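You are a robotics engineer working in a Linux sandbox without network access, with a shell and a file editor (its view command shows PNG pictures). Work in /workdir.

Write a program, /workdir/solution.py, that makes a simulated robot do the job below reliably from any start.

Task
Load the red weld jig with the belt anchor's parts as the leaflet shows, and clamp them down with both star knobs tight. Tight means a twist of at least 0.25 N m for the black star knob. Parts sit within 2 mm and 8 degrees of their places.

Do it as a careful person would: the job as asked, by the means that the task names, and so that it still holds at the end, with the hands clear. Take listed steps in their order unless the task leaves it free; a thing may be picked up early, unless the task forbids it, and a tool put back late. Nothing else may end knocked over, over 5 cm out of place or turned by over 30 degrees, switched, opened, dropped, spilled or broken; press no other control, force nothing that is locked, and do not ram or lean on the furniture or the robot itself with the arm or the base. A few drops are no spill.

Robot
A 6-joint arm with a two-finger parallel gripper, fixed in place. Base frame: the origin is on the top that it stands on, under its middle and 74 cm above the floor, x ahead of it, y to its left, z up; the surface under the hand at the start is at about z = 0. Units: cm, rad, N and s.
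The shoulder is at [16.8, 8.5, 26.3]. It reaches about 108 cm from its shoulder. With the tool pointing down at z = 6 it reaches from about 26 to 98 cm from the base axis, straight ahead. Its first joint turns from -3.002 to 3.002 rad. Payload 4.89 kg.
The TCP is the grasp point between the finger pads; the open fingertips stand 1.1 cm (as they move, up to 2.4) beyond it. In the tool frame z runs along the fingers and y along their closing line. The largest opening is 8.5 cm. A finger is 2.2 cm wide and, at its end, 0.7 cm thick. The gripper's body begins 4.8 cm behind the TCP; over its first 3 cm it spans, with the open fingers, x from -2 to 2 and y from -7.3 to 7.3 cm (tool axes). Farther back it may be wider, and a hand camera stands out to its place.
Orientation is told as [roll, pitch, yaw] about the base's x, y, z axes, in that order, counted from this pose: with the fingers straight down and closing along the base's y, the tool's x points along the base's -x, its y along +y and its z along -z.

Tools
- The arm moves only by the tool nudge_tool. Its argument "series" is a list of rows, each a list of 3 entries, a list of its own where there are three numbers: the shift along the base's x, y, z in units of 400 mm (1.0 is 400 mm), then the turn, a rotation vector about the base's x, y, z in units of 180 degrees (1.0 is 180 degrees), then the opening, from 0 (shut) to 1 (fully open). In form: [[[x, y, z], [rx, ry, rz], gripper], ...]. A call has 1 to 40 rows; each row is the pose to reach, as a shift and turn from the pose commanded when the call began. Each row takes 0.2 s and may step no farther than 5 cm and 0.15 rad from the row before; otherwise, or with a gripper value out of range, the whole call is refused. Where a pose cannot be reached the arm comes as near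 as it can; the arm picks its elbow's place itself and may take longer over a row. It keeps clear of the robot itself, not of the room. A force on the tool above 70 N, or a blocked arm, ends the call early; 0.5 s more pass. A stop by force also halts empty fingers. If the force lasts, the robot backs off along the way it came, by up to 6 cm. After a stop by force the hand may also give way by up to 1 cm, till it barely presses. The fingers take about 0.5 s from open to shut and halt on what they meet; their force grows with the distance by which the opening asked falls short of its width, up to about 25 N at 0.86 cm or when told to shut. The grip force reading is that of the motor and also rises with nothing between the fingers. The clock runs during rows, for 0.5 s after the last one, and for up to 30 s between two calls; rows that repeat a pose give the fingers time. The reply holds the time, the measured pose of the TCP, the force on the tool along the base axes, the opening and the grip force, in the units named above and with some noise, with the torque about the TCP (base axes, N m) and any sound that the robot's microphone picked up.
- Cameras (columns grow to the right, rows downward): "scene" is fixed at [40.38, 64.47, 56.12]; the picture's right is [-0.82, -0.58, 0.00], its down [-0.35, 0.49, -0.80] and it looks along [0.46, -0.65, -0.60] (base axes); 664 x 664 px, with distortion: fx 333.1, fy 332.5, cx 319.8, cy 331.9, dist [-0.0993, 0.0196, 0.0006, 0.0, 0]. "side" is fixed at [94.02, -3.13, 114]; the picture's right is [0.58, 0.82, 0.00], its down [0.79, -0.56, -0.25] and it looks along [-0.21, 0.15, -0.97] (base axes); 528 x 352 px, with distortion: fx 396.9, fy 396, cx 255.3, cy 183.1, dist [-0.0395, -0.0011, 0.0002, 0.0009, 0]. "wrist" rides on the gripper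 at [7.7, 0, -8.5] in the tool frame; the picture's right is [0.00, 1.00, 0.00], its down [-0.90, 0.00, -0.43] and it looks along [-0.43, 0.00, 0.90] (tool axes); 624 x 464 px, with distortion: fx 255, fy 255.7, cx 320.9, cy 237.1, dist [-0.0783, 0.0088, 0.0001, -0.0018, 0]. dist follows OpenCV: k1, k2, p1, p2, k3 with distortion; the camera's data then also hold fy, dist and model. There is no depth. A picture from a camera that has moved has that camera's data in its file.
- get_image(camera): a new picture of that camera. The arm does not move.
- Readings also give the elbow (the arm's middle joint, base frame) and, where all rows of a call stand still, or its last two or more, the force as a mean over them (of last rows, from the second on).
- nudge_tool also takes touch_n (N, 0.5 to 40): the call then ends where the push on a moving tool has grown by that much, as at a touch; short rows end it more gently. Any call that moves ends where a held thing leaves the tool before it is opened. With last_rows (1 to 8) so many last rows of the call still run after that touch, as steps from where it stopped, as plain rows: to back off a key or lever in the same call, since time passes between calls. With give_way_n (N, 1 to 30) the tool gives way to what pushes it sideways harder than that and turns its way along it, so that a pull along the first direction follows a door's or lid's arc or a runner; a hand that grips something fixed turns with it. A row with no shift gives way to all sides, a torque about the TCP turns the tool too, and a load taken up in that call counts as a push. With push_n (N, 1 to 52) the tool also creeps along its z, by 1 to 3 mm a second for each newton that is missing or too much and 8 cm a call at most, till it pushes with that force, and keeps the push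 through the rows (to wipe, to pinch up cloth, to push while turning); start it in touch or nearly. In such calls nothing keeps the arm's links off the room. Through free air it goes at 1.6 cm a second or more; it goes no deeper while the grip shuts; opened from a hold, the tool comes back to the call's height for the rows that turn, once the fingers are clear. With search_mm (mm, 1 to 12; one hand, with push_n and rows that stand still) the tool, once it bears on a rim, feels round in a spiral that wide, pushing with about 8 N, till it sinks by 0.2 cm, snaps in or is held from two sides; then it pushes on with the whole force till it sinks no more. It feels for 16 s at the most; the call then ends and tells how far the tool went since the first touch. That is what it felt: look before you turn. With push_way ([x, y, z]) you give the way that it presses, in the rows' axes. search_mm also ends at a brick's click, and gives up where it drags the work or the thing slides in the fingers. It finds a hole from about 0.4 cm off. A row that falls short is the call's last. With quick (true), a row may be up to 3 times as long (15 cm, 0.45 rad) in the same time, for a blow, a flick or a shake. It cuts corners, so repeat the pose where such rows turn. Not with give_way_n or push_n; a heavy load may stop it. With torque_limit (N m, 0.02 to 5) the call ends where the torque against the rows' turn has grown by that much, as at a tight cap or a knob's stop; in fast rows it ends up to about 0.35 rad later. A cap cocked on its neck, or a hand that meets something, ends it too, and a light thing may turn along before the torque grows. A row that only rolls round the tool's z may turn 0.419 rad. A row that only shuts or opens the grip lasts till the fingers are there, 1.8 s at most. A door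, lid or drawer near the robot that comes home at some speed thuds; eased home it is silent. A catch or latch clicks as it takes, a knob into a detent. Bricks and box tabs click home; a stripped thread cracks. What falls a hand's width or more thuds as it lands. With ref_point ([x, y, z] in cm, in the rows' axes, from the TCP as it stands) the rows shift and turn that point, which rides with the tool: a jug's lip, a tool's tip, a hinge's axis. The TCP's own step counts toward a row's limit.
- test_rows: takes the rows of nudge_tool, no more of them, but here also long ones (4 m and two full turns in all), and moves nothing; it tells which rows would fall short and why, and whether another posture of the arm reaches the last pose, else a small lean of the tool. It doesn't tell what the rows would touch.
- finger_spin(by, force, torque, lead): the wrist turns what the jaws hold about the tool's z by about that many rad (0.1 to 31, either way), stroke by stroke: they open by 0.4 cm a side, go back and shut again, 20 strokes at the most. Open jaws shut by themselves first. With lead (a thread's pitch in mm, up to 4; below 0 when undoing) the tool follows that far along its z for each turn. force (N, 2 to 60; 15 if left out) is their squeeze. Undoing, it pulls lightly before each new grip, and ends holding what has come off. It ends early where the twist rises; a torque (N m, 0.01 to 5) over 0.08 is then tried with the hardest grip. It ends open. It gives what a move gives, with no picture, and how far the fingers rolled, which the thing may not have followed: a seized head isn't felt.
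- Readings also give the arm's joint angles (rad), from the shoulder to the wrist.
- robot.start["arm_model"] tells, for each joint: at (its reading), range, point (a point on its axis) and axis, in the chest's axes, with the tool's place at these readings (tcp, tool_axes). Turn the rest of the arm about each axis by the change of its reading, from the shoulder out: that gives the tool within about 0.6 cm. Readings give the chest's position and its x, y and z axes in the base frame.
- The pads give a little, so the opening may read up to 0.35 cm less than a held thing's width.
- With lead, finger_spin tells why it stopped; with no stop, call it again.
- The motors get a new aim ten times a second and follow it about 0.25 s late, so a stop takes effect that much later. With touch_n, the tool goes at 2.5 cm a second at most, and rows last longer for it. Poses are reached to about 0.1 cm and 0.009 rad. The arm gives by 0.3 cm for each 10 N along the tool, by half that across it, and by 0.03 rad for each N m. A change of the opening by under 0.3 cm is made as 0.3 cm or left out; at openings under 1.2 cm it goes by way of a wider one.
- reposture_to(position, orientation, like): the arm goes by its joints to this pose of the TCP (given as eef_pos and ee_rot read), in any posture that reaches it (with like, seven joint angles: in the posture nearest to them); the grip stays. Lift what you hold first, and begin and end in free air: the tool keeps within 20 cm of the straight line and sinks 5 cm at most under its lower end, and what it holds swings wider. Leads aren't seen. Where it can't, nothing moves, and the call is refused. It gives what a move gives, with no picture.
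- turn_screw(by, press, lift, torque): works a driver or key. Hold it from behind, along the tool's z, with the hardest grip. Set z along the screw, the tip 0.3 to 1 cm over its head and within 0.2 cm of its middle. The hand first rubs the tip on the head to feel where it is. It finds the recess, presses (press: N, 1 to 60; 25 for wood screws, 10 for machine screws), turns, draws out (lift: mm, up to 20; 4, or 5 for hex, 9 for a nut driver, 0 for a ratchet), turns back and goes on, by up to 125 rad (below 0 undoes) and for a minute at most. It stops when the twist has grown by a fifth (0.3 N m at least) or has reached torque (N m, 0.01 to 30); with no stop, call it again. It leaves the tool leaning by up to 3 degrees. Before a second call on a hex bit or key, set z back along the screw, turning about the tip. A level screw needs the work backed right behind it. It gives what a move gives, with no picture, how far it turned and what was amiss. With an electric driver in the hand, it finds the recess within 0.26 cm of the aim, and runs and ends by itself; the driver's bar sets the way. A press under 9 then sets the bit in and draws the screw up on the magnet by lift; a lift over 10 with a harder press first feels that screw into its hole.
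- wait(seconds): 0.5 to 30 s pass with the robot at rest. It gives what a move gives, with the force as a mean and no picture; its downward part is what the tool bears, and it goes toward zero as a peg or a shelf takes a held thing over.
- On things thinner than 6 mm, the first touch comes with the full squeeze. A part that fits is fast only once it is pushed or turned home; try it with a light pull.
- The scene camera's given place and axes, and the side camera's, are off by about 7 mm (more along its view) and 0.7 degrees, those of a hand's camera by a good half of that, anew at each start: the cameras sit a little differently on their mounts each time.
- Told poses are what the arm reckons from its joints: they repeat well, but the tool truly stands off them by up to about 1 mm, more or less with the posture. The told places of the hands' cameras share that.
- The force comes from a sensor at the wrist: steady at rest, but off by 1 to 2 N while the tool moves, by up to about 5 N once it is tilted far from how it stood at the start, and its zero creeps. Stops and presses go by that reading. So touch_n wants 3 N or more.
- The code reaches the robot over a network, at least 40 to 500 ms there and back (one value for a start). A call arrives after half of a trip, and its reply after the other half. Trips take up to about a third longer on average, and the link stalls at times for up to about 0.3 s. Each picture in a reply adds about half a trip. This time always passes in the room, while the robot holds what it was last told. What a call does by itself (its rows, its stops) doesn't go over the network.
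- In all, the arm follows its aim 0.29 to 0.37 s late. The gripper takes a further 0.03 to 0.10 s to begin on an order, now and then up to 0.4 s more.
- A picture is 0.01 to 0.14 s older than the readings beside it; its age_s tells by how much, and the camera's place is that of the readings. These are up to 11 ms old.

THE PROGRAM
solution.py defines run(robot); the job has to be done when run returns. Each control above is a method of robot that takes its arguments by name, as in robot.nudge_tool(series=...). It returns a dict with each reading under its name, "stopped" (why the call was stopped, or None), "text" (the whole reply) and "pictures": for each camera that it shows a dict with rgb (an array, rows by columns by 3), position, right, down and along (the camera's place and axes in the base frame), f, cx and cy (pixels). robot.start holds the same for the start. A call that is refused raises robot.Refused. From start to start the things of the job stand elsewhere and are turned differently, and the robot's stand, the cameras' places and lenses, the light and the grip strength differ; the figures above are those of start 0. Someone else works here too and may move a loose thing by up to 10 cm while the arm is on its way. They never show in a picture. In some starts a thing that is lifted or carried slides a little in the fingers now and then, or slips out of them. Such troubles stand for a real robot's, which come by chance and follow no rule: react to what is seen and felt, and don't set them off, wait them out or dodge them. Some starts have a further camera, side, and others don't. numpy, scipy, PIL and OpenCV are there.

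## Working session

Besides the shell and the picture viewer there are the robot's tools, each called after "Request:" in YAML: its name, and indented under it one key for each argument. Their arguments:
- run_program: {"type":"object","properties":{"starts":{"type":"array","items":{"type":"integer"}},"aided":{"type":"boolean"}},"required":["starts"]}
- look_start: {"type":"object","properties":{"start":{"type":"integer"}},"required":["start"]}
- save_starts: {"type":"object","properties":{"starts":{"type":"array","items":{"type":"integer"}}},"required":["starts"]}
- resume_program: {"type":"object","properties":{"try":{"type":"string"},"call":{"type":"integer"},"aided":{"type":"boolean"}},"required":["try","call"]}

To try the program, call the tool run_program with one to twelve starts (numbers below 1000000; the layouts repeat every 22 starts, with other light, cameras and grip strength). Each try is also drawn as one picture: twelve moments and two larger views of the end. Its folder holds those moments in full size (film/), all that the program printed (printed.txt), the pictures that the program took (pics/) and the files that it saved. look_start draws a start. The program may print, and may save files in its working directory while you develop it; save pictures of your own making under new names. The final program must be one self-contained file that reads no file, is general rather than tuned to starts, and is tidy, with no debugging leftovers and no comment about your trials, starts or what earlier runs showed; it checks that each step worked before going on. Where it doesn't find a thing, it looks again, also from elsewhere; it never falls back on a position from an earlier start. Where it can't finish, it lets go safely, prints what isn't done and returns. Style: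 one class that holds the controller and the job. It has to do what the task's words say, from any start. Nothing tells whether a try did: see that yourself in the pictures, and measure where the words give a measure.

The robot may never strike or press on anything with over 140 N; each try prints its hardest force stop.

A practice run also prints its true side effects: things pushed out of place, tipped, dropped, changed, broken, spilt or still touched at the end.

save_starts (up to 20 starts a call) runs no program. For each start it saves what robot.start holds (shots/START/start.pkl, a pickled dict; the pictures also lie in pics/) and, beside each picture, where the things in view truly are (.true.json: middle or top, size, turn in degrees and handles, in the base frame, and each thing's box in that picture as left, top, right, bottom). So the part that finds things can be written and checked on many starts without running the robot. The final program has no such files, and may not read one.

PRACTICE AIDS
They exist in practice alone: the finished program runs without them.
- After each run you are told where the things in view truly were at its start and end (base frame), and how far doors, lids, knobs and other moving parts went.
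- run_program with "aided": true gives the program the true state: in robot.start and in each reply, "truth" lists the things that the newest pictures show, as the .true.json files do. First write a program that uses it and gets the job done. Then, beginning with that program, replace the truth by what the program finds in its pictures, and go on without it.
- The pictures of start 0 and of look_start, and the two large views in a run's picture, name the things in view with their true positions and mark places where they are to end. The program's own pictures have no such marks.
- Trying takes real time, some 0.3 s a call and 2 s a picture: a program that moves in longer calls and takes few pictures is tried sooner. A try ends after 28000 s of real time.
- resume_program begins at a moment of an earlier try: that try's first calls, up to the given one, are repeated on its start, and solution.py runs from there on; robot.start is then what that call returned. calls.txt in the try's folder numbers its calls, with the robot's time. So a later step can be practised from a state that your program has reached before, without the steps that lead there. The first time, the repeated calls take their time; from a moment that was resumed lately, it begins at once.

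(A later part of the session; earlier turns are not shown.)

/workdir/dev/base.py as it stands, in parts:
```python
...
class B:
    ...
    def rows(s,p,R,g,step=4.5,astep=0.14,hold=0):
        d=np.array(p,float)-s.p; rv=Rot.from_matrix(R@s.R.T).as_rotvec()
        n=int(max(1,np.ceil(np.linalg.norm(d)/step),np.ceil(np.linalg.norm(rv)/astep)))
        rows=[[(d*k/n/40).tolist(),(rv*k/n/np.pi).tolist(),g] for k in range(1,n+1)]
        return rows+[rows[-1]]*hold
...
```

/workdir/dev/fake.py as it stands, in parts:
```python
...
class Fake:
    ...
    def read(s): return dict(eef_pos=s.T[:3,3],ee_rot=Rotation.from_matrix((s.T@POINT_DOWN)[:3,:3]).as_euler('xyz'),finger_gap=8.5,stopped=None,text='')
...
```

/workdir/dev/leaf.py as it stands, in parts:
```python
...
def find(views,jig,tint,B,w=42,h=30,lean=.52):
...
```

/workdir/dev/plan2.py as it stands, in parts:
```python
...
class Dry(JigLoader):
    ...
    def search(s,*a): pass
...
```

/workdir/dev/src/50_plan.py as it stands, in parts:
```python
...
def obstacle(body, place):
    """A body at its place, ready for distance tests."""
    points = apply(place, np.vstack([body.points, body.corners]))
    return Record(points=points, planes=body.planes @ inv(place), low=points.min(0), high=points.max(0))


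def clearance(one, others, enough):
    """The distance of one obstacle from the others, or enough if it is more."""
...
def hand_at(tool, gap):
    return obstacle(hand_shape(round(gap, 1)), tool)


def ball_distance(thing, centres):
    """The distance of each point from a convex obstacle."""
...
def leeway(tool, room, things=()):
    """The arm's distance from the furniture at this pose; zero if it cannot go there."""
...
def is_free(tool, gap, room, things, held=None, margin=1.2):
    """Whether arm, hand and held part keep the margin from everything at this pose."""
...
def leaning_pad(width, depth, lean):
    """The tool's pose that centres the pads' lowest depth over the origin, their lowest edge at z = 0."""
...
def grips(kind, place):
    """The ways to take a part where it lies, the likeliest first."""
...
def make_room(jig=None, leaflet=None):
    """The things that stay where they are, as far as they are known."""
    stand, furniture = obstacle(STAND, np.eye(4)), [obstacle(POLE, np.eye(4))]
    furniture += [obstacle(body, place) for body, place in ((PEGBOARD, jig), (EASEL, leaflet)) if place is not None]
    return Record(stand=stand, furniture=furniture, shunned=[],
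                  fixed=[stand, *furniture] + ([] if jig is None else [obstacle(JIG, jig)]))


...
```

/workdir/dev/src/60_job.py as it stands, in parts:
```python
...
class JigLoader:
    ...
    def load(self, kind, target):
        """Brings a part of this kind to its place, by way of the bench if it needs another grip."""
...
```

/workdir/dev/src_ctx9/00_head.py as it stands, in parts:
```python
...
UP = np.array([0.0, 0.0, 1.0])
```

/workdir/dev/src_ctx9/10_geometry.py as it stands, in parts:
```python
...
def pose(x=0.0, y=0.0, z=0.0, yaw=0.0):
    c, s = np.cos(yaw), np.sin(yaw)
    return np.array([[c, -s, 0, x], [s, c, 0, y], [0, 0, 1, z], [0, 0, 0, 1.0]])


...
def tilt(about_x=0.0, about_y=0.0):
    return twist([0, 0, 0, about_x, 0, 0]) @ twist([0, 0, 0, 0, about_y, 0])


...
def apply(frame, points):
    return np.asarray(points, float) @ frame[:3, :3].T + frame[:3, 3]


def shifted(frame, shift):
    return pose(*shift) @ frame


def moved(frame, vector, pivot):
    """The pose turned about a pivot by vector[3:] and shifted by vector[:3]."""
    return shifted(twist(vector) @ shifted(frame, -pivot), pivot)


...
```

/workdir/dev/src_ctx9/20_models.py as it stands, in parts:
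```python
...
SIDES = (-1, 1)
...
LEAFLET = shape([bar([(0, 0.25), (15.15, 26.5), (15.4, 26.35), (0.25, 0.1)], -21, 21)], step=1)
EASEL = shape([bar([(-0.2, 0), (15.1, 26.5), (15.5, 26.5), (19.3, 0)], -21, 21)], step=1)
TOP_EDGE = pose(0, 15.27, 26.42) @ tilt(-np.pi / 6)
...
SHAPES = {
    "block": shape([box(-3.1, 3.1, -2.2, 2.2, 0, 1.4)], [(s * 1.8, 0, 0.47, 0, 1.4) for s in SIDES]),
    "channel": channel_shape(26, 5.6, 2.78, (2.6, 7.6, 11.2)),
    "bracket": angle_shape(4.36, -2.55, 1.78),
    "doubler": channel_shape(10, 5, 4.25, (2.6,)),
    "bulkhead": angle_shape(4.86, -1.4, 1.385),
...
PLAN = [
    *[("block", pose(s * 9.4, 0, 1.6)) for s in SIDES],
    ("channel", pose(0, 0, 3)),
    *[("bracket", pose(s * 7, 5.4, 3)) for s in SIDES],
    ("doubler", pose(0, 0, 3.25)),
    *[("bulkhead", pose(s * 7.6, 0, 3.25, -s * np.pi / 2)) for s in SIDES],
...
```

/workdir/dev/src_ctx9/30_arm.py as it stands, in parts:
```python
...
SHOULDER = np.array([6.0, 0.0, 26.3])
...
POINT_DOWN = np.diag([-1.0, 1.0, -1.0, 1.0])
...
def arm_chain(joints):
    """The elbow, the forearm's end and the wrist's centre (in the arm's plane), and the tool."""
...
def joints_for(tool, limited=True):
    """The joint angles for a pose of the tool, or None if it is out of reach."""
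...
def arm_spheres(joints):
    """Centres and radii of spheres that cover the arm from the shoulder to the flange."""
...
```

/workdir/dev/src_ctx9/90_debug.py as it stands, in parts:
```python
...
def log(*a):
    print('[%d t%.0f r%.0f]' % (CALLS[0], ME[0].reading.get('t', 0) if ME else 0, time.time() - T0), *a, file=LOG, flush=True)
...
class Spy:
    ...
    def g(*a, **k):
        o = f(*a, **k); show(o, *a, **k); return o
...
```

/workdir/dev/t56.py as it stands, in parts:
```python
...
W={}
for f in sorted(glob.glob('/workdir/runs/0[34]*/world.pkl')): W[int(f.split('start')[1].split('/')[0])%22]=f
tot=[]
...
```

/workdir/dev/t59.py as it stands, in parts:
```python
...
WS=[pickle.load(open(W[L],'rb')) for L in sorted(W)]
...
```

View /workdir/v/a.png

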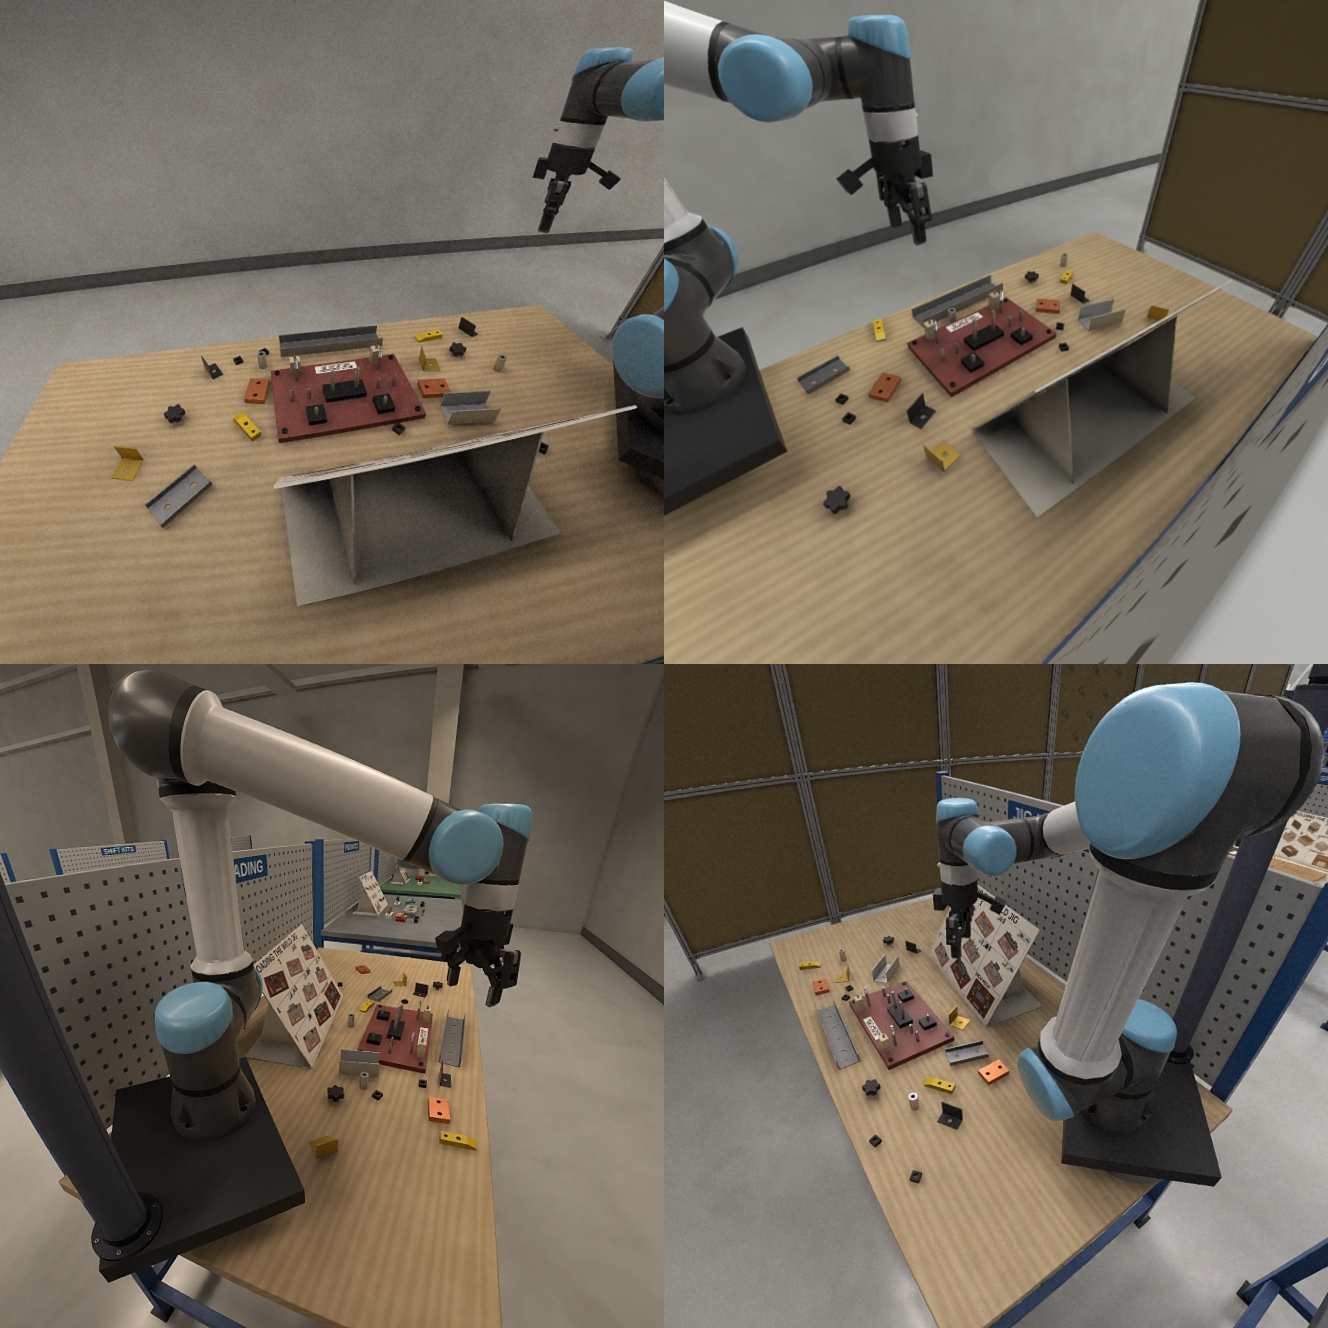

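```bash
cd /workdir/dev && cat > t62.py <<'E'
exec(open('plan2.py').read().split("if __name__")[0])
board=[obstacle(LEAFLET,np.eye(4))]
def holds():
    for x,down,out in [*((x,0,0) for x in range(-20,21,4)),*((s*21,d,s*np.pi/2) for s in SIDES for d in (2,6,10,14,18))]:
        for lean,flip in product(np.arange(-7,8)*0.15,(0,np.pi)):
            h=TOP_EDGE@pose(x,0,-down)@tilt(0,out)@pose(0,0,-2,flip)@leaning_pad(0.3,2,round(lean,2))
            if clearance(hand_at(h,0.3),board,0.1)>-0.05: yield (x,down,round(np.degrees(out+lean*np.cos(flip))),int(flip>0)),h
H=list(holds()); print(len(H))
for L in (8,2):
    w=pickle.load(open(f'worlds/{L}.pkl','rb')); jig=w['jig']; bare=make_room(jig); print('base',inv(jig)[:2,3])
    for x,y in product((-8,0,8),(13,17,21,25,29)):
        lf=jig@pose(x,y); room=make_room(jig,lf)
        r=sorted(((round(leeway(lf@h,room),1),n) for n,h in H if is_free(lf@h,5,bare,[],None,0.3)),reverse=True); r=[(float(a),n) for a,n in r if a>2.7]
        print(' ',x,y,len(r),r[:2],'most central',sorted(r,key=lambda e:abs(e[1][0]))[:1])
E
python3 t62.py
```

```text
538
base [55.  30.5]
  -8 13 0 [] most central []
  -8 17 0 [] most central []
  -8 21 0 [] most central []
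  -8 25 0 [] most central []
  -8 29 0 [] most central []
  0 13 0 [] most central []
  0 17 0 [] most central []
  0 21 0 [] most central []
  0 25 0 [] most central []
  0 29 0 [] most central []
  8 13 2 [(4.1, (-21, 18, -47, 0)), (3.3, (-21, 18, -38, 0))] most central [(4.1, (-21, 18, -47, 0))]
  8 17 0 [] most central []
  8 21 0 [] most central []
  8 25 0 [] most central []
  8 29 0 [] most central []
base [59.9 25.4]
  -8 13 27 [(5.5, (21, 6, 30, 1)), (5.5, (21, 6, 30, 0))] most central [(4.4, (8, 0, 52, 0))]
  -8 17 16 [(4.4, (21, 6, 30, 1)), (4.4, (21, 6, 30, 0))] most central [(4.0, (12, 0, 60, 1))]
  -8 21 4 [(3.2, (21, 10, 30, 1)), (3.0, (21, 18, 30, 1))] most central [(3.2, (21, 10, 30, 1))]
  -8 25 1 [(3.0, (21, 18, 30, 1))] most central [(3.0, (21, 18, 30, 1))]
  -8 29 0 [] most central []
  0 13 22 [(5.2, (8, 0, 43, 0)), (4.9, (4, 0, 43, 0))] most central [(4.4, (0, 0, 52, 0))]
  0 17 5 [(3.9, (8, 0, 43, 0)), (3.9, (4, 0, 52, 0))] most central [(3.9, (4, 0, 52, 0))]
  0 21 0 [] most central []
  0 25 0 [] most central []
  0 29 0 [] most central []
  8 13 29 [(5.2, (0, 0, 43, 0)), (4.9, (-4, 0, 43, 0))] most central [(5.2, (0, 0, 43, 0))]
  8 17 4 [(3.9, (0, 0, 43, 0)), (3.9, (-4, 0, 52, 0))] most central [(3.9, (0, 0, 43, 0))]
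  8 21 0 [] most central []
  8 25 0 [] most central []
  8 29 0 [] most central []
```

```bash
cd /workdir/dev && grep -n -m1 -B12 -A28 "SHORT" ../runs/038_start76/log.txt | cut -c1-330; grep -l "SHORT\|LEANT" ../runs/0[2-4]*/log.txt; grep -h "LEANT" ../runs/*/log.txt | cut -c1-600 | head -5
```

```text
25-[54 t143 r238]  pick nut [62.17 56.07] lean 9 w 1.9 skew 0.0 gap 3.7 cost 2.6 lee 5.1 park
26-[56 t174 r258]   seen nut ('0.77', array([-0.02,  0.03]), np.float64(-0.1))
27-[58 t177 r262]   guarded end F [0.6, -0.9, -0.2] gap 3.67
28-[61 t186 r270]  picked gap 1.93 F [0.2, -0.5, -0.4]
29-[61 t186 r270]  park
30-[65 t200 r296]   guarded end F [-0.7, 0.5, 0.3] gap 1.93
31-[65 t204 r296]   let go at [-28.03 -10.01   0.02] [-0.  -0.  46.7] F [-0.7, 0.5, 0.3] gap 4.7
32-[67 t208 r299]  SETBACK Setback('the block does not go in')
33-[71 t215 r308]   find ['nut'] -> [('nut', [47.7, -9.5], 0.7)]
34-[71 t215 r308]  pick block [78.15 64.89] lean 31 w 4.4 skew -0.6 gap 8.5 cost 9.1 lee 2.4 park
35-[73 t222 r315]   seen block ('0.86', array([-0.01,  0.01]), np.float64(0.3))
36-[75 t225 r319]   guarded end F [1.7, -0.2, -0.4] gap 8.53
37:[76 t231 r321]   ! SHORT by [ 0.1  -0.14  0.98] F [-1.0, -3.3, 15.4] bow: [40.09, 20.81, 40.71] joints allow a turn about the tool's z of: [3.316, -2.793] chest position: [-0.02, -0.02, 26.3] chest axes: [[1.0, 0.0, 0.0004], [0.0, 1.0, 0.0003], [-0.0004, -0.0003, 1.0]]
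38-[78 t232 r324]   ! nudge_tool eef_pos: [76.5, 61.31, 5.17] ft_force: [1.3, 0.7, -0.2] ft_torque: [-0.03, 0.15, 0.0] finger_gap: 0.0 finger_force: 32.5 stopped in row 5: the held thing left the tool
39-[78 t234 r324]  SLIP block in jig [42.4  19.81  5.17]
40-[78 t234 r324]   let go at [44.98 19.99  2.5 ] [-0.1  0.2  3.9] F [1.3, 0.7, -0.2] gap 0.0
41-[80 t238 r327]  SETBACK Setback('the block slipped from the fingers')
42-[86 t250 r353]   fallen block views 3 merit 0.86 mid [46.6  20.54  0.71] down [ 0.   -0.01 -1.  ] perched False truth []
43-[86 t250 r354]   find ['block'] -> [('block', [79.0, 64.8], 0.86)]
44-[88 t267 r373]   leaflet in jig [-1.63 20.11  0.  ] [0.  0.  5.6] vs expected [0.19 0.06 0.  ] [ 0.  0. -0.]
45-[91 t305 r429]   guarded end F [2.2, 1.9, -0.2] gap 8.53
46-[94 t312 r444]   guarded end F [1.9, 1.2, -3.5] gap 0.28
47-[95 t323 r449]   guarded end F [1.7, 2.0, 0.7] gap 0.28
48-[99 t336 r458]   leaflet in jig [29.59 23.08  0.  ] [ 0.   0.  17.4] vs expected [-0.94  0.26  0.  ] [0.  0.  0.1]
49-[99 t336 r458]  SETBACK Setback('the leaflet stood in the way')
50-[99 t336 r459]  pick block [78.96 64.79] lean 17 w 4.4 skew 0.0 gap 6.2 cost 1.9 lee 5.9 direct
51-[101 t341 r465]   seen block ('0.87', array([-0.02, -0.04]), np.float64(0.1))
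52-[103 t343 r469]   guarded end F [1.2, 0.6, 0.0] gap 6.25
53-[106 t353 r476]  picked gap 4.4 F [0.8, -0.2, -3.6]
54-[108 t359 r485]   hold block sup 0.84 d [-0.15  0.08  0.14] [-0.  -0.7 -0. ] gap 4.4
55-[108 t359 r485]   jig [0.01 0.01 0.  ] [ 0.  0. -0.]
56-[110 t361 r496]   guarded end F [-1.2, -1.6, -1.2] gap 4.4
57-[110 t368 r496]   lower True calls 1 left -0.04 aside [-0.04  0.02]
58-[110 t368 r496]   let go at [9.39 0.03 1.55] [ -0.5   0.2 179.9] F [-1.2, -1.6, -1.2] gap 5.6
59-[113 t372 r501]   jig [0.02 0.03 0.01] [ 0.   0.  -0.1]
60-[113 t372 r501]   seat block [-0.01 -0.03 -0.02] yaw -0.2 sup 0.94
61-[113 t372 r501] LOAD 2 channel
62-[113 t372 r501]  pick channel [74.86  8.2 ] lean 0 w 5.6 skew 0.0 gap 7.4 cost 0.0 lee 10.2 direct
63-[115 t376 r505]   seen channel ('0.70', array([0.02, 0.03]), np.float64(0.0))
64-[117 t378 r509]   guarded end F [-0.7, 0.5, 0.2] gap 7.47
65-[120 t389 r516]  picked gap 5.6 F [-0.5, -1.0, -5.9]
../runs/025_start20/log.txt
../runs/026_start20/log.txt
../runs/031_start40/log.txt
../runs/033_start40/log.txt
../runs/034_start40/log.txt
../runs/036_start52/log.txt
../runs/038_start70/log.txt
../runs/038_start76/log.txt
[30 t76 r111]   ! LEANT t: 79.3 eef_pos: [38.98, 44.28, 27.52] ee_rot: [-0.829, 0.822, 0.038] ft_force: [-0.4, 0.4, -3.5] ft_torque: [0.16, -0.03, 0.13] finger_gap: 0.32 finger_force: 36.3 joint angles: [0.778, 0.857, 0.0, 0.885, 0.66, 1.782, 0.489] elbow: [28.39, 23.09, 54.1] joints allow a turn about the tool's z of: [2.443, -3.491] the upper arm leant on something, up to 62 N chest position: [0.02, -0.0, 26.29] chest axes: [[1.0, 0.0, 0.0], [0.0, 1.0, 0.0], [0.0, 0.0, 1.0]] hardest press of base, trunk or arm so far: 57 N stops so far: 1 stopped in row 8: the arm was blocked (upper arm on s
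[50 t115 r133]   ! LEANT t: 116.1 eef_pos: [56.86, 63.12, 23.76] ee_rot: [-0.229, 0.002, 0.799] ft_force: [0.8, -0.7, -0.1] ft_torque: [0.1, 0.11, 0.01] finger_gap: 8.5 finger_force: 0.1 joint angles: [0.794, 0.855, 0.0, 0.89, 1.744, 1.799, -0.003] elbow: [28.02, 23.4, 54.19] joints allow a turn about the tool's z of: [2.967, -2.967] the upper arm leant on something, up to 20 N chest position: [0.03, -0.0, 26.29] chest axes: [[1.0, 0.0, -0.0003], [0.0, 1.0, 0.0001], [0.0003, -0.0001, 1.0]]
[746 t2275 r2025]   ! LEANT t: 2279.0 eef_pos: [81.48, -3.63, 5.36] ee_rot: [0.016, 0.909, -2.299] ft_force: [4.4, -1.0, 2.0] ft_torque: [-0.13, 0.56, 0.43] finger_gap: 4.22 finger_force: 30.1 joint angles: [-0.483, 0.949, 0.0, 1.672, 2.948, 0.705, 1.976] elbow: [36.89, -15.41, 51.01] joints allow a turn about the tool's z of: [1.047, -4.887] the forearm leant on something, up to 80 N chest position: [-0.0, 0.01, 26.29] chest axes: [[1.0, 0.0, 0.0], [0.0, 1.0, 0.0], [0.0, 0.0, 1.0]] hardest press of base, trunk or arm so far: 80 N stops so far: 1 stopped in row 10: the arm was blocked (forearm
[124 t208 r205]   ! LEANT t: 208.9 eef_pos: [85.49, 11.52, 5.76] ee_rot: [0.539, 0.902, -1.416] ft_force: [4.0, -0.4, 2.5] ft_torque: [-0.23, 0.44, 0.47] finger_gap: 8.51 finger_force: 0.0 joint angles: [-0.286, 1.045, 0.0, 1.485, 2.85, 0.595, 1.566] elbow: [41.49, -9.71, 47.6] joints allow a turn about the tool's z of: [1.396, -4.538] the forearm leant on something, up to 5 N chest position: [-0.0, 0.01, 26.29] chest axes: [[1.0, 0.0, 0.0], [0.0, 1.0, 0.0], [0.0, 0.0, 1.0]]
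```

```bash
cd /workdir/dev && cat > t63.py <<'E'
import re
exec(open('plan2.py').read().split("if __name__")[0])
for f in sorted(glob.glob('/workdir/runs/*/log.txt')):
    for l in open(f):
        if 'leant' in l or 'blocked' in l:
            m=re.search(r'eef_pos: \[(.*?)\].*?joint angles: \[(.*?)\]',l)
            if not m: continue
            q=np.array(m[2].split(','),float); j=np.array([q[0],q[1],q[3],q[4],q[5],q[6]]); d=os.path.dirname(f) if (os:=__import__('os')) else 0
            S=int(d.split('start')[1])%22
            w=pickle.load(open(d+'/world.pkl' if os.path.exists(d+'/world.pkl') else f'worlds/{S}.pkl','rb')); room=make_room(w['jig'],w['leaflet']); c,r=arm_spheres(j)
            print(d[-12:],'tcp',m[1],arm_chain(j)[3][:3,3],[(round((ball_distance(t,c)-r).min(),2),int((ball_distance(t,c)-r).argmin())) for t in room.furniture],re.search(r'the \w+ ?\w* leant.*? N',l)[0],l[l.find('stopped'):][:120].strip())
E
python3 t63.py; grep -n "LEEWAY *=" src_ctx*/5*.py
```

```text
/025_start20 tcp 38.98, 44.28, 27.52 [39.  44.2 27.5] [(np.float64(13.83), 0), (np.float64(1.36), 12), (np.float64(4.68), 43)] the upper arm leant on something, up to 62 N stopped in row 8: the arm was blocked (upper arm on something outside); the commanded pose is now the measured one
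/026_start20 tcp 56.86, 63.12, 23.76 [56.9 63.1 23.8] [(np.float64(13.63), 0), (np.float64(0.86), 12), (np.float64(7.0), 3)] the upper arm leant on something, up to 20 N 
/033_start40 tcp 81.48, -3.63, 5.36 [81.5 -3.6  5.4] [(np.float64(22.2), 0), (np.float64(17.79), 0), (np.float64(7.1), 3)] the forearm leant on something, up to 80 N stopped in row 10: the arm was blocked (forearm on something outside); the commanded pose is now the measured one
/034_start40 tcp 85.49, 11.52, 5.76 [85.5 11.5  5.8] [(np.float64(22.18), 0), (np.float64(16.77), 0), (np.float64(6.3), 4)] the forearm leant on something, up to 5 N 
src_ctx4/50_plan.py:9:LEEWAY = 2.9
src_ctx5/50_plan.py:9:LEEWAY = 2.4
src_ctx6/50_plan.py:9:LEEWAY = 2.4
src_ctx8/50_plan.py:9:LEEWAY = 2.4
src_ctx9/50_plan.py:9:LEEWAY = 2.4
```

```bash
cd /workdir/dev && cat > t64.py <<'E'
exec(open('t56.py').read().split("tot=[]")[0])
for L in sorted(W):
    w=pickle.load(open(W[L],'rb')); J=inv(w['jig']); lf=J@w['leaflet']; jig=w['jig']; s=np.sign(J[0,3])
    room=make_room(jig,w['leaflet']); bare=make_room(jig); out=[]
    for k,p in w['parts']:
        best=max(leeway(p@inv(g.hold),room) or -9 for g in islice(grips(k,p),0,None,3)); q=(J@p)[:2,3]
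        if best<5 or (q[1]>14 and q[0]*s<-20): out.append('%s(%.0f,%.0f) %.1f'%(k,*q,best))
    print(L,'base',J[:2,3].round(),'leaflet',lf[:2,3].round(),out,flush=True)
E
python3 t64.py
```

```text
0 base [-60.  30.] leaflet [-6. 16.] ['bracket(43,10) 2.2', 'knob(35,-1) 3.8', 'plate(33,16) 6.3']
1 base [-45.  26.] leaflet [ 3. 19.] []
2 base [60. 26.] leaflet [-0. 17.] []
3 base [-60.  31.] leaflet [ 7. 21.] []
4 base [60. 25.] leaflet [-8. 13.] ['nut(-34,16) 3.0']
5 base [60. 25.] leaflet [-6. 21.] ['bulkhead(-33,20) 9.1']
6 base [-60.  31.] leaflet [-4. 21.] ['nut(40,17) 5.4', 'plate(29,16) 7.2']
7 base [-60.  20.] leaflet [-8. 17.] ['tube(24,16) 8.5', 'plate(29,24) 6.4']
8 base [55. 31.] leaflet [-2. 20.] []
9 base [-60.  26.] leaflet [-5. 21.] []
10 base [-55.  31.] leaflet [-2. 20.] ['block(46,21) 2.5', 'knob(38,-11) 4.4', 'nut(29,26) 6.5']
11 base [-60.  31.] leaflet [ 1. 21.] ['nut(33,16) 6.8']
12 base [-60.  25.] leaflet [ 7. 21.] ['plate(45,22) 4.5']
13 base [ 60. -15.] leaflet [ 3. 15.] ['bracket(-33,20) 4.9']
14 base [ 60. -14.] leaflet [-5. 19.] ['bracket(-43,19) 10.4']
15 base [-60.  26.] leaflet [ 5. 18.] ['bracket(44,-3) 4.6', 'tube(40,5) 4.9']
16 base [-55.  31.] leaflet [-0. 19.] []
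17 base [60. 26.] leaflet [ 2. 22.] []
18 base [-60.  15.] leaflet [-7. 21.] ['plate(36,16) 6.7']
19 base [-55.  31.] leaflet [-9. 13.] ['strap(19,-17) 4.8', 'block(38,-17) 0.7', 'knob(47,2) 0.3', 'bulkhead(37,23) 6.2', 'nut(43,-10) -0.6', 'knob(-40,12) 2.7', 'nut(-20,-20) 4.1', 'nut(38,-8) 2.4', 'bracket(-44,-2) 4.7', 'bulkhead(-42,-15) 4.7']
20 base [-55.  31.] leaflet [-8. 18.] ['strap(29,-12) 2.2', 'knob(20,-6) 3.9', 'tube(24,-1) 4.2', 'nut(42,-19) -0.8', 'nut(48,-3) -2.7', 'nut(-20,-9) 4.4', 'knob(-21,-19) 4.1', 'bracket(39,16) 4.2', 'channel(5,-16) 4.0', 'plate(29,17) 5.6', 'bulkhead(39,-9) 0.9']
21 base [55. 31.] leaflet [-1. 22.] ['nut(-33,14) 11.8']
```

```bash
cd /workdir/dev && cat > t65.py <<'E'
exec(open('t59.py').read().split("if __name__=='__main__':\n  for seed")[0])
M=np.diag([1,-1,1,1.]); LEFT=[(k,(inv(w['jig'])@p)[:2,3]) for w in WS for k,p in w['parts'] if k!='channel']
g=np.random.default_rng(int(sys.argv[1])); rows=[]
def best(k,p,room,mirror=False):
    b=-9
    for gr in grips(k,p):
        T=p@inv(gr.hold); j=joints_for(M@T@M if mirror else T)
        if j is None: continue
        c,r=arm_spheres(j)
        if mirror: c=c*[1,-1,1]
        if (c[:,2]-r).min()<3.5 or (ball_distance(room.furniture[1],c)-r).min()<2.4: continue
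        b=max(b,(ball_distance(room.furniture[2],c)-r).min())
        if b>4: break
    return b
for n in range(150):
    w=WS[g.choice([2,4,5,8,17,21])]; jig=w['jig']; lf=jig@pose(g.uniform(-9,9),g.uniform(12.7,22),0,np.radians(g.normal(0,6))); room=make_room(jig,lf); ea=obstacle(EASEL,lf)
    worst=[9,9,9]; kinds=['doubler','block','bracket','bulkhead','strap','knob','tube','nut','nut']
    pool=[xy for k,xy in LEFT if xy[0]<0]
    for k in kinds:
        while True:
            xy=pool[g.integers(len(pool))]+g.normal(0,2,2); p=jig@pose(*xy,0,g.uniform(0,6.3))
            if norm(p[:2,3]-SHOULDER[:2])<105 and clearance(obstacle(SHAPES[k],p),[ea],2)>=1.7: break
        if xy[1]<5: continue
        b=best(k,p,room)
        if b<2.4:
            pushed=max(best(k,p,make_room(jig,moved(lf,[*jig[:3,1]*4,0,0,-a],apply(lf,[0,8,0])))) for a in (0,0.25))
            v=[b,pushed,max(b,best(k,p,room,True))]; worst=np.minimum(worst,v); print(n,k,xy.round(),(inv(jig)@lf)[:2,3].round(),np.round(v,1),flush=True)
    rows.append(worst)
R=np.array(rows); print('blocked share at margin 2.4',(R<2.4).mean(0)*100,'at 0.7',(R<0.7).mean(0)*100)
E
export OMP_NUM_THREADS=1 OPENBLAS_NUM_THREADS=1; (timeout 550 python3 t65.py 0 > a.txt 2>&1 &  timeout 550 python3 t65.py 1 > b.txt 2>&1; wait); tail -n 22 a.txt; tail -n 22 b.txt
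```

```text
26 bulkhead [-42.  11.] [ 1. 13.] [0.3 4.3 4.1]
26 nut [-44.  11.] [ 1. 13.] [0.4 4.6 2.8]
31 bulkhead [-39.  13.] [ 2. 13.] [0.3 4.6 4.1]
31 knob [-43.  12.] [ 2. 13.] [-0.2  4.2  4.2]
32 tube [-47.  11.] [-8. 13.] [-1.8  1.6 -0.9]
32 nut [-46.  10.] [-8. 13.] [0.  3.5 0.3]
41 nut [-46.  18.] [ 6. 20.] [1.5 6.7 3.7]
44 block [-43.  17.] [-2. 13.] [-2.8  2.5  3.9]
58 block [-34.  24.] [ 0. 17.] [-0.2  4.   4.4]
80 bracket [-35.  25.] [-0. 14.] [0.4 4.3 4.8]
92 strap [-47.  14.] [-4. 14.] [-2.8  2.9  3.2]
92 nut [-45.  12.] [-4. 14.] [-2.7  4.3  3.5]
102 nut [-44.  16.] [ 9. 15.] [1.3 4.3 1.3]
122 knob [-42.  17.] [-5. 19.] [0.9 5.8 5.8]
124 bracket [-34.  21.] [-5. 13.] [-0.7  2.3  3.6]
126 doubler [-44.  20.] [ 5. 13.] [2.3 4.  3.3]
140 strap [-42.  11.] [-7. 14.] [1.6 5.  4.1]
144 strap [-36.  19.] [-9. 16.] [1.6 4.2 4.1]
145 tube [-43.  18.] [ 1. 13.] [-1.   3.7  2.7]
149 bulkhead [-43.  20.] [-4. 17.] [-0.   3.4  4. ]
blocked share at margin 2.4 [10.7  1.3  1.3] at 0.7 [6.7 0.  0.7]
8 nut [-42.  15.] [ 1. 18.] [0.4 6.8 5.1]
16 nut [-45.   9.] [-8. 14.] [1.4 4.6 2. ]
18 nut [-33.  30.] [-4. 16.] [1.1 4.1 4.1]
31 nut [-45.   9.] [-7. 14.] [2.3 4.2 2.3]
44 knob [-46.  13.] [-3. 17.] [2.3 5.7 3.1]
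50 block [-48.  15.] [ 5. 13.] [-1.6  1.  -1.4]
60 doubler [-44.  21.] [-2. 14.] [-2.1  3.9  4.1]
60 block [-43.  14.] [-2. 14.] [-2.1  4.   4.1]
81 tube [-34.  18.] [ 4. 13.] [2.3 4.8 5.2]
82 bulkhead [-44.  21.] [-5. 14.] [-3.1  2.7  4.1]
82 knob [-43.  13.] [-5. 14.] [-0.9  4.1  4. ]
91 block [-48.  24.] [-2. 15.] [-3.  -2.7 -1.7]
103 nut [-48.  11.] [-1. 16.] [-2.1  4.8  3.4]
104 tube [-30.  28.] [-5. 14.] [-0.6  4.3  3.4]
105 nut [-31.  22.] [-1. 16.] [1.4 4.5 4.1]
105 nut [-32.  28.] [-1. 16.] [-1.4  3.8  4.5]
109 nut [-45.  16.] [-7. 13.] [-1.8  1.6  1.9]
112 knob [-43.  19.] [-7. 15.] [-4.   0.9  4.2]
123 nut [-44.  17.] [-4. 13.] [-3.5  2.5  3.1]
129 nut [-36.  32.] [-7. 19.] [-2.6  3.1  4. ]
147 nut [-47.   8.] [ 1. 20.] [0.8 4.1 4.7]
blocked share at margin 2.4 [13.3  3.3  3.3] at 0.7 [9.3 0.7 1.3]
```

```bash
cd /workdir/dev && cat > t66.py <<'E'
exec(open('plan2.py').read().split("if __name__")[0])
w=pickle.load(open('synth/55.pkl','rb')); jig=w['jig']
for L in (8,2,0,16,1,13,9):
  jig=pickle.load(open(f'worlds/{L}.pkl','rb'))['jig']; print('base',inv(jig)[:2,3].round())
  for x,y,a in ((6.7,14.7,9),(8,13,0),(8,13,-10),(8,14,10),(0,13,0),(-8,13,0),(-8,14,10),(-8,14,-10)):
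    room=make_room(jig,jig@pose(x,y,0,np.radians(a))); out=[]
    for k,t in PLAN:
        if k in('knob','nut','tube'):
            T=shifted(pose(yaw=0.3)@POINT_DOWN,(jig@t)[:3,3]+UP*2.5); out.append(leeway(T,room))
    print('   ',(x,y,a),np.array(out))
for seed in (42,57,120):
    w=pickle.load(open(f'synth/{seed}.pkl','rb')); d=Dry(w); print(seed,leeway(d.T,d.room),(inv(w['jig'])@w['leaflet'])[:2,3])
E
python3 t66.py
```

```text
base [55. 30.]
    (6.7, 14.7, 9) [ 8.   8.6  6.9  9.4  3.5  5.2 13.2 11.8]
    (8, 13, 0) [ 6.9  6.8  6.9  6.4  2.7  2.5 13.1 11.8]
    (8, 13, -10) [ 7.5  6.6  8.7  5.1  3.8  1.6 13.6 11.8]
    (8, 14, 10) [ 7.2  7.8  6.   8.7  2.7  4.5 12.2 11.8]
    (0, 13, 0) [ 6.9  6.8  6.9  6.4  2.7  2.5 13.1 11.8]
    (-8, 13, 0) [ 6.9  6.8  6.9  6.4  2.7  2.8 13.1 11.8]
    (-8, 14, 10) [ 9.6 10.2  8.4 10.9  5.1  7.  14.6 11.8]
    (-8, 14, -10) [ 5.9  5.1  7.2  4.2  2.3  0.3 13.3 10.4]
base [60. 25.]
    (6.7, 14.7, 9) [ 8.5  9.1  7.4  9.9  4.1  5.8 13.6 15.6]
    (8, 13, 0) [ 7.2  7.1  7.2  6.8  3.1  3.  13.4 13. ]
    (8, 13, -10) [ 7.7  6.9  8.9  5.3  4.1  1.9 14.8 12. ]
    (8, 14, 10) [ 7.7  8.4  6.4  9.3  3.2  5.2 12.6 14.9]
    (0, 13, 0) [ 7.2  7.1  7.2  6.8  3.1  3.  13.4 13. ]
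    (-8, 13, 0) [ 7.2  7.1  7.2  6.8  3.1  3.7 13.4 13. ]
    (-8, 14, 10) [10.1 10.8  8.8 11.7  5.6  7.6 15.  17.3]
    (-8, 14, -10) [ 6.1  5.3  7.4  4.9  2.5  0.8 13.5 10.4]
base [-60.  30.]
    (6.7, 14.7, 9) [ 8.6  8.1  9.6  7.6  8.4  7.3 10.1  8.2]
    (8, 13, 0) [ 8.6  8.1  9.6  7.6  8.4  7.3 10.1  8.2]
    (8, 13, -10) [ 8.6  8.1  9.6  7.6  8.4  7.3 10.1  8.2]
    (8, 14, 10) [ 8.6  8.1  9.6  7.6  7.7  7.3 10.1  8.2]
    (0, 13, 0) [ 8.6  8.1  9.6  7.6  8.4  7.3 10.1  8.2]
    (-8, 13, 0) [7.3 6.7 8.  5.2 8.1 6.3 7.8 5.7]
    (-8, 14, 10) [4.9 5.1 4.8 5.2 6.  6.3 4.9 5.7]
    (-8, 14, -10) [8.6 8.1 9.1 7.4 8.4 7.3 8.9 7.3]
base [-55.  30.]
    (6.7, 14.7, 9) [ 9.2  8.7 10.5  8.   8.4  7.7 10.9  8.7]
    (8, 13, 0) [ 9.2  8.7 10.5  8.   9.   7.7 10.9  8.7]
    (8, 13, -10) [ 9.2  8.7 10.5  8.   9.   7.7 10.9  8.7]
    (8, 14, 10) [ 9.2  8.7 10.3  8.   7.2  7.7 10.9  8.7]
    (0, 13, 0) [9.2 8.7 9.8 8.  9.  7.7 9.8 8.2]
    (-8, 13, 0) [5.7 6.1 4.9 6.1 4.8 5.2 5.2 5.9]
    (-8, 14, 10) [5.8 5.2 5.1 5.6 5.1 5.4 4.9 6.1]
    (-8, 14, -10) [5.5 5.5 5.4 5.2 6.5 6.3 5.2 4.8]
base [-45.  25.]
    (6.7, 14.7, 9) [5.9 5.9 5.8 5.6 6.5 6.5 6.  5.6]
    (8, 13, 0) [9.  8.6 9.3 7.9 9.4 9.1 9.5 8.2]
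    (8, 13, -10) [10.5 10.4 10.3  9.9 11.6 11.3 10.6  9.9]
    (8, 14, 10) [6.8 6.7 6.7 6.4 6.7 7.3 6.8 6.4]
    (0, 13, 0) [4.3 4.9 3.  4.9 4.7 4.9 2.8 4.8]
    (-8, 13, 0) [-2.5 -1.3 -4.8 -0.6 -2.3  0.1 -5.2 -1.3]
    (-8, 14, 10) [-0.4  0.4 -2.6  1.  -0.3  1.7 -3.1  0.3]
    (-8, 14, -10) [-0.4  0.3 -0.8  0.8 -0.3  1.3 -0.7  0.4]
base [ 60. -15.]
    (6.7, 14.7, 9) [16.  17.4 13.9 18.8 11.3 13.6 19.9 18.5]
    (8, 13, 0) [13.8 14.5 12.8 15.7  9.6 11.6 18.7 18.5]
    (8, 13, -10) [12.9 12.7 13.3 12.6  9.4  9.2 19.  17.8]
    (8, 14, 10) [15.3 16.7 13.1 18.  10.5 12.8 19.  18.5]
    (0, 13, 0) [13.8 14.5 12.8 15.7  9.6 11.6 18.7 18.5]
    (-8, 13, 0) [13.8 14.5 12.8 15.7  9.6 11.6 18.7 18.5]
    (-8, 14, 10) [17.7 19.1 15.5 19.3 12.9 15.2 21.4 18.5]
    (-8, 14, -10) [11.4 11.2 11.8 11.3  7.8  7.6 17.4 16.3]
base [-60.  26.]
    (6.7, 14.7, 9) [ 9.3  8.9 10.4  8.3  8.8  8.  10.9  8.9]
    (8, 13, 0) [ 9.3  8.9 10.4  8.3  9.1  8.  10.9  8.9]
    (8, 13, -10) [ 9.3  8.9 10.4  8.3  9.1  8.  10.9  8.9]
    (8, 14, 10) [ 9.3  8.9 10.4  8.3  7.6  8.  10.9  8.9]
    (0, 13, 0) [ 9.3  8.9 10.4  8.3  9.1  8.  10.9  8.9]
    (-8, 13, 0) [6.1 6.  6.2 5.5 7.  6.5 6.1 5.3]
    (-8, 14, 10) [5.2 5.5 5.  5.6 5.1 5.6 5.1 5. ]
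    (-8, 14, -10) [7.6 7.  8.4 5.8 8.3 7.2 8.5 6.1]
42 2.137169945750771 [-1.1 20.7]
57 1.8180117075628104 [-0.6 20.5]
120 10.80623851252728 [-8. 15.]
```

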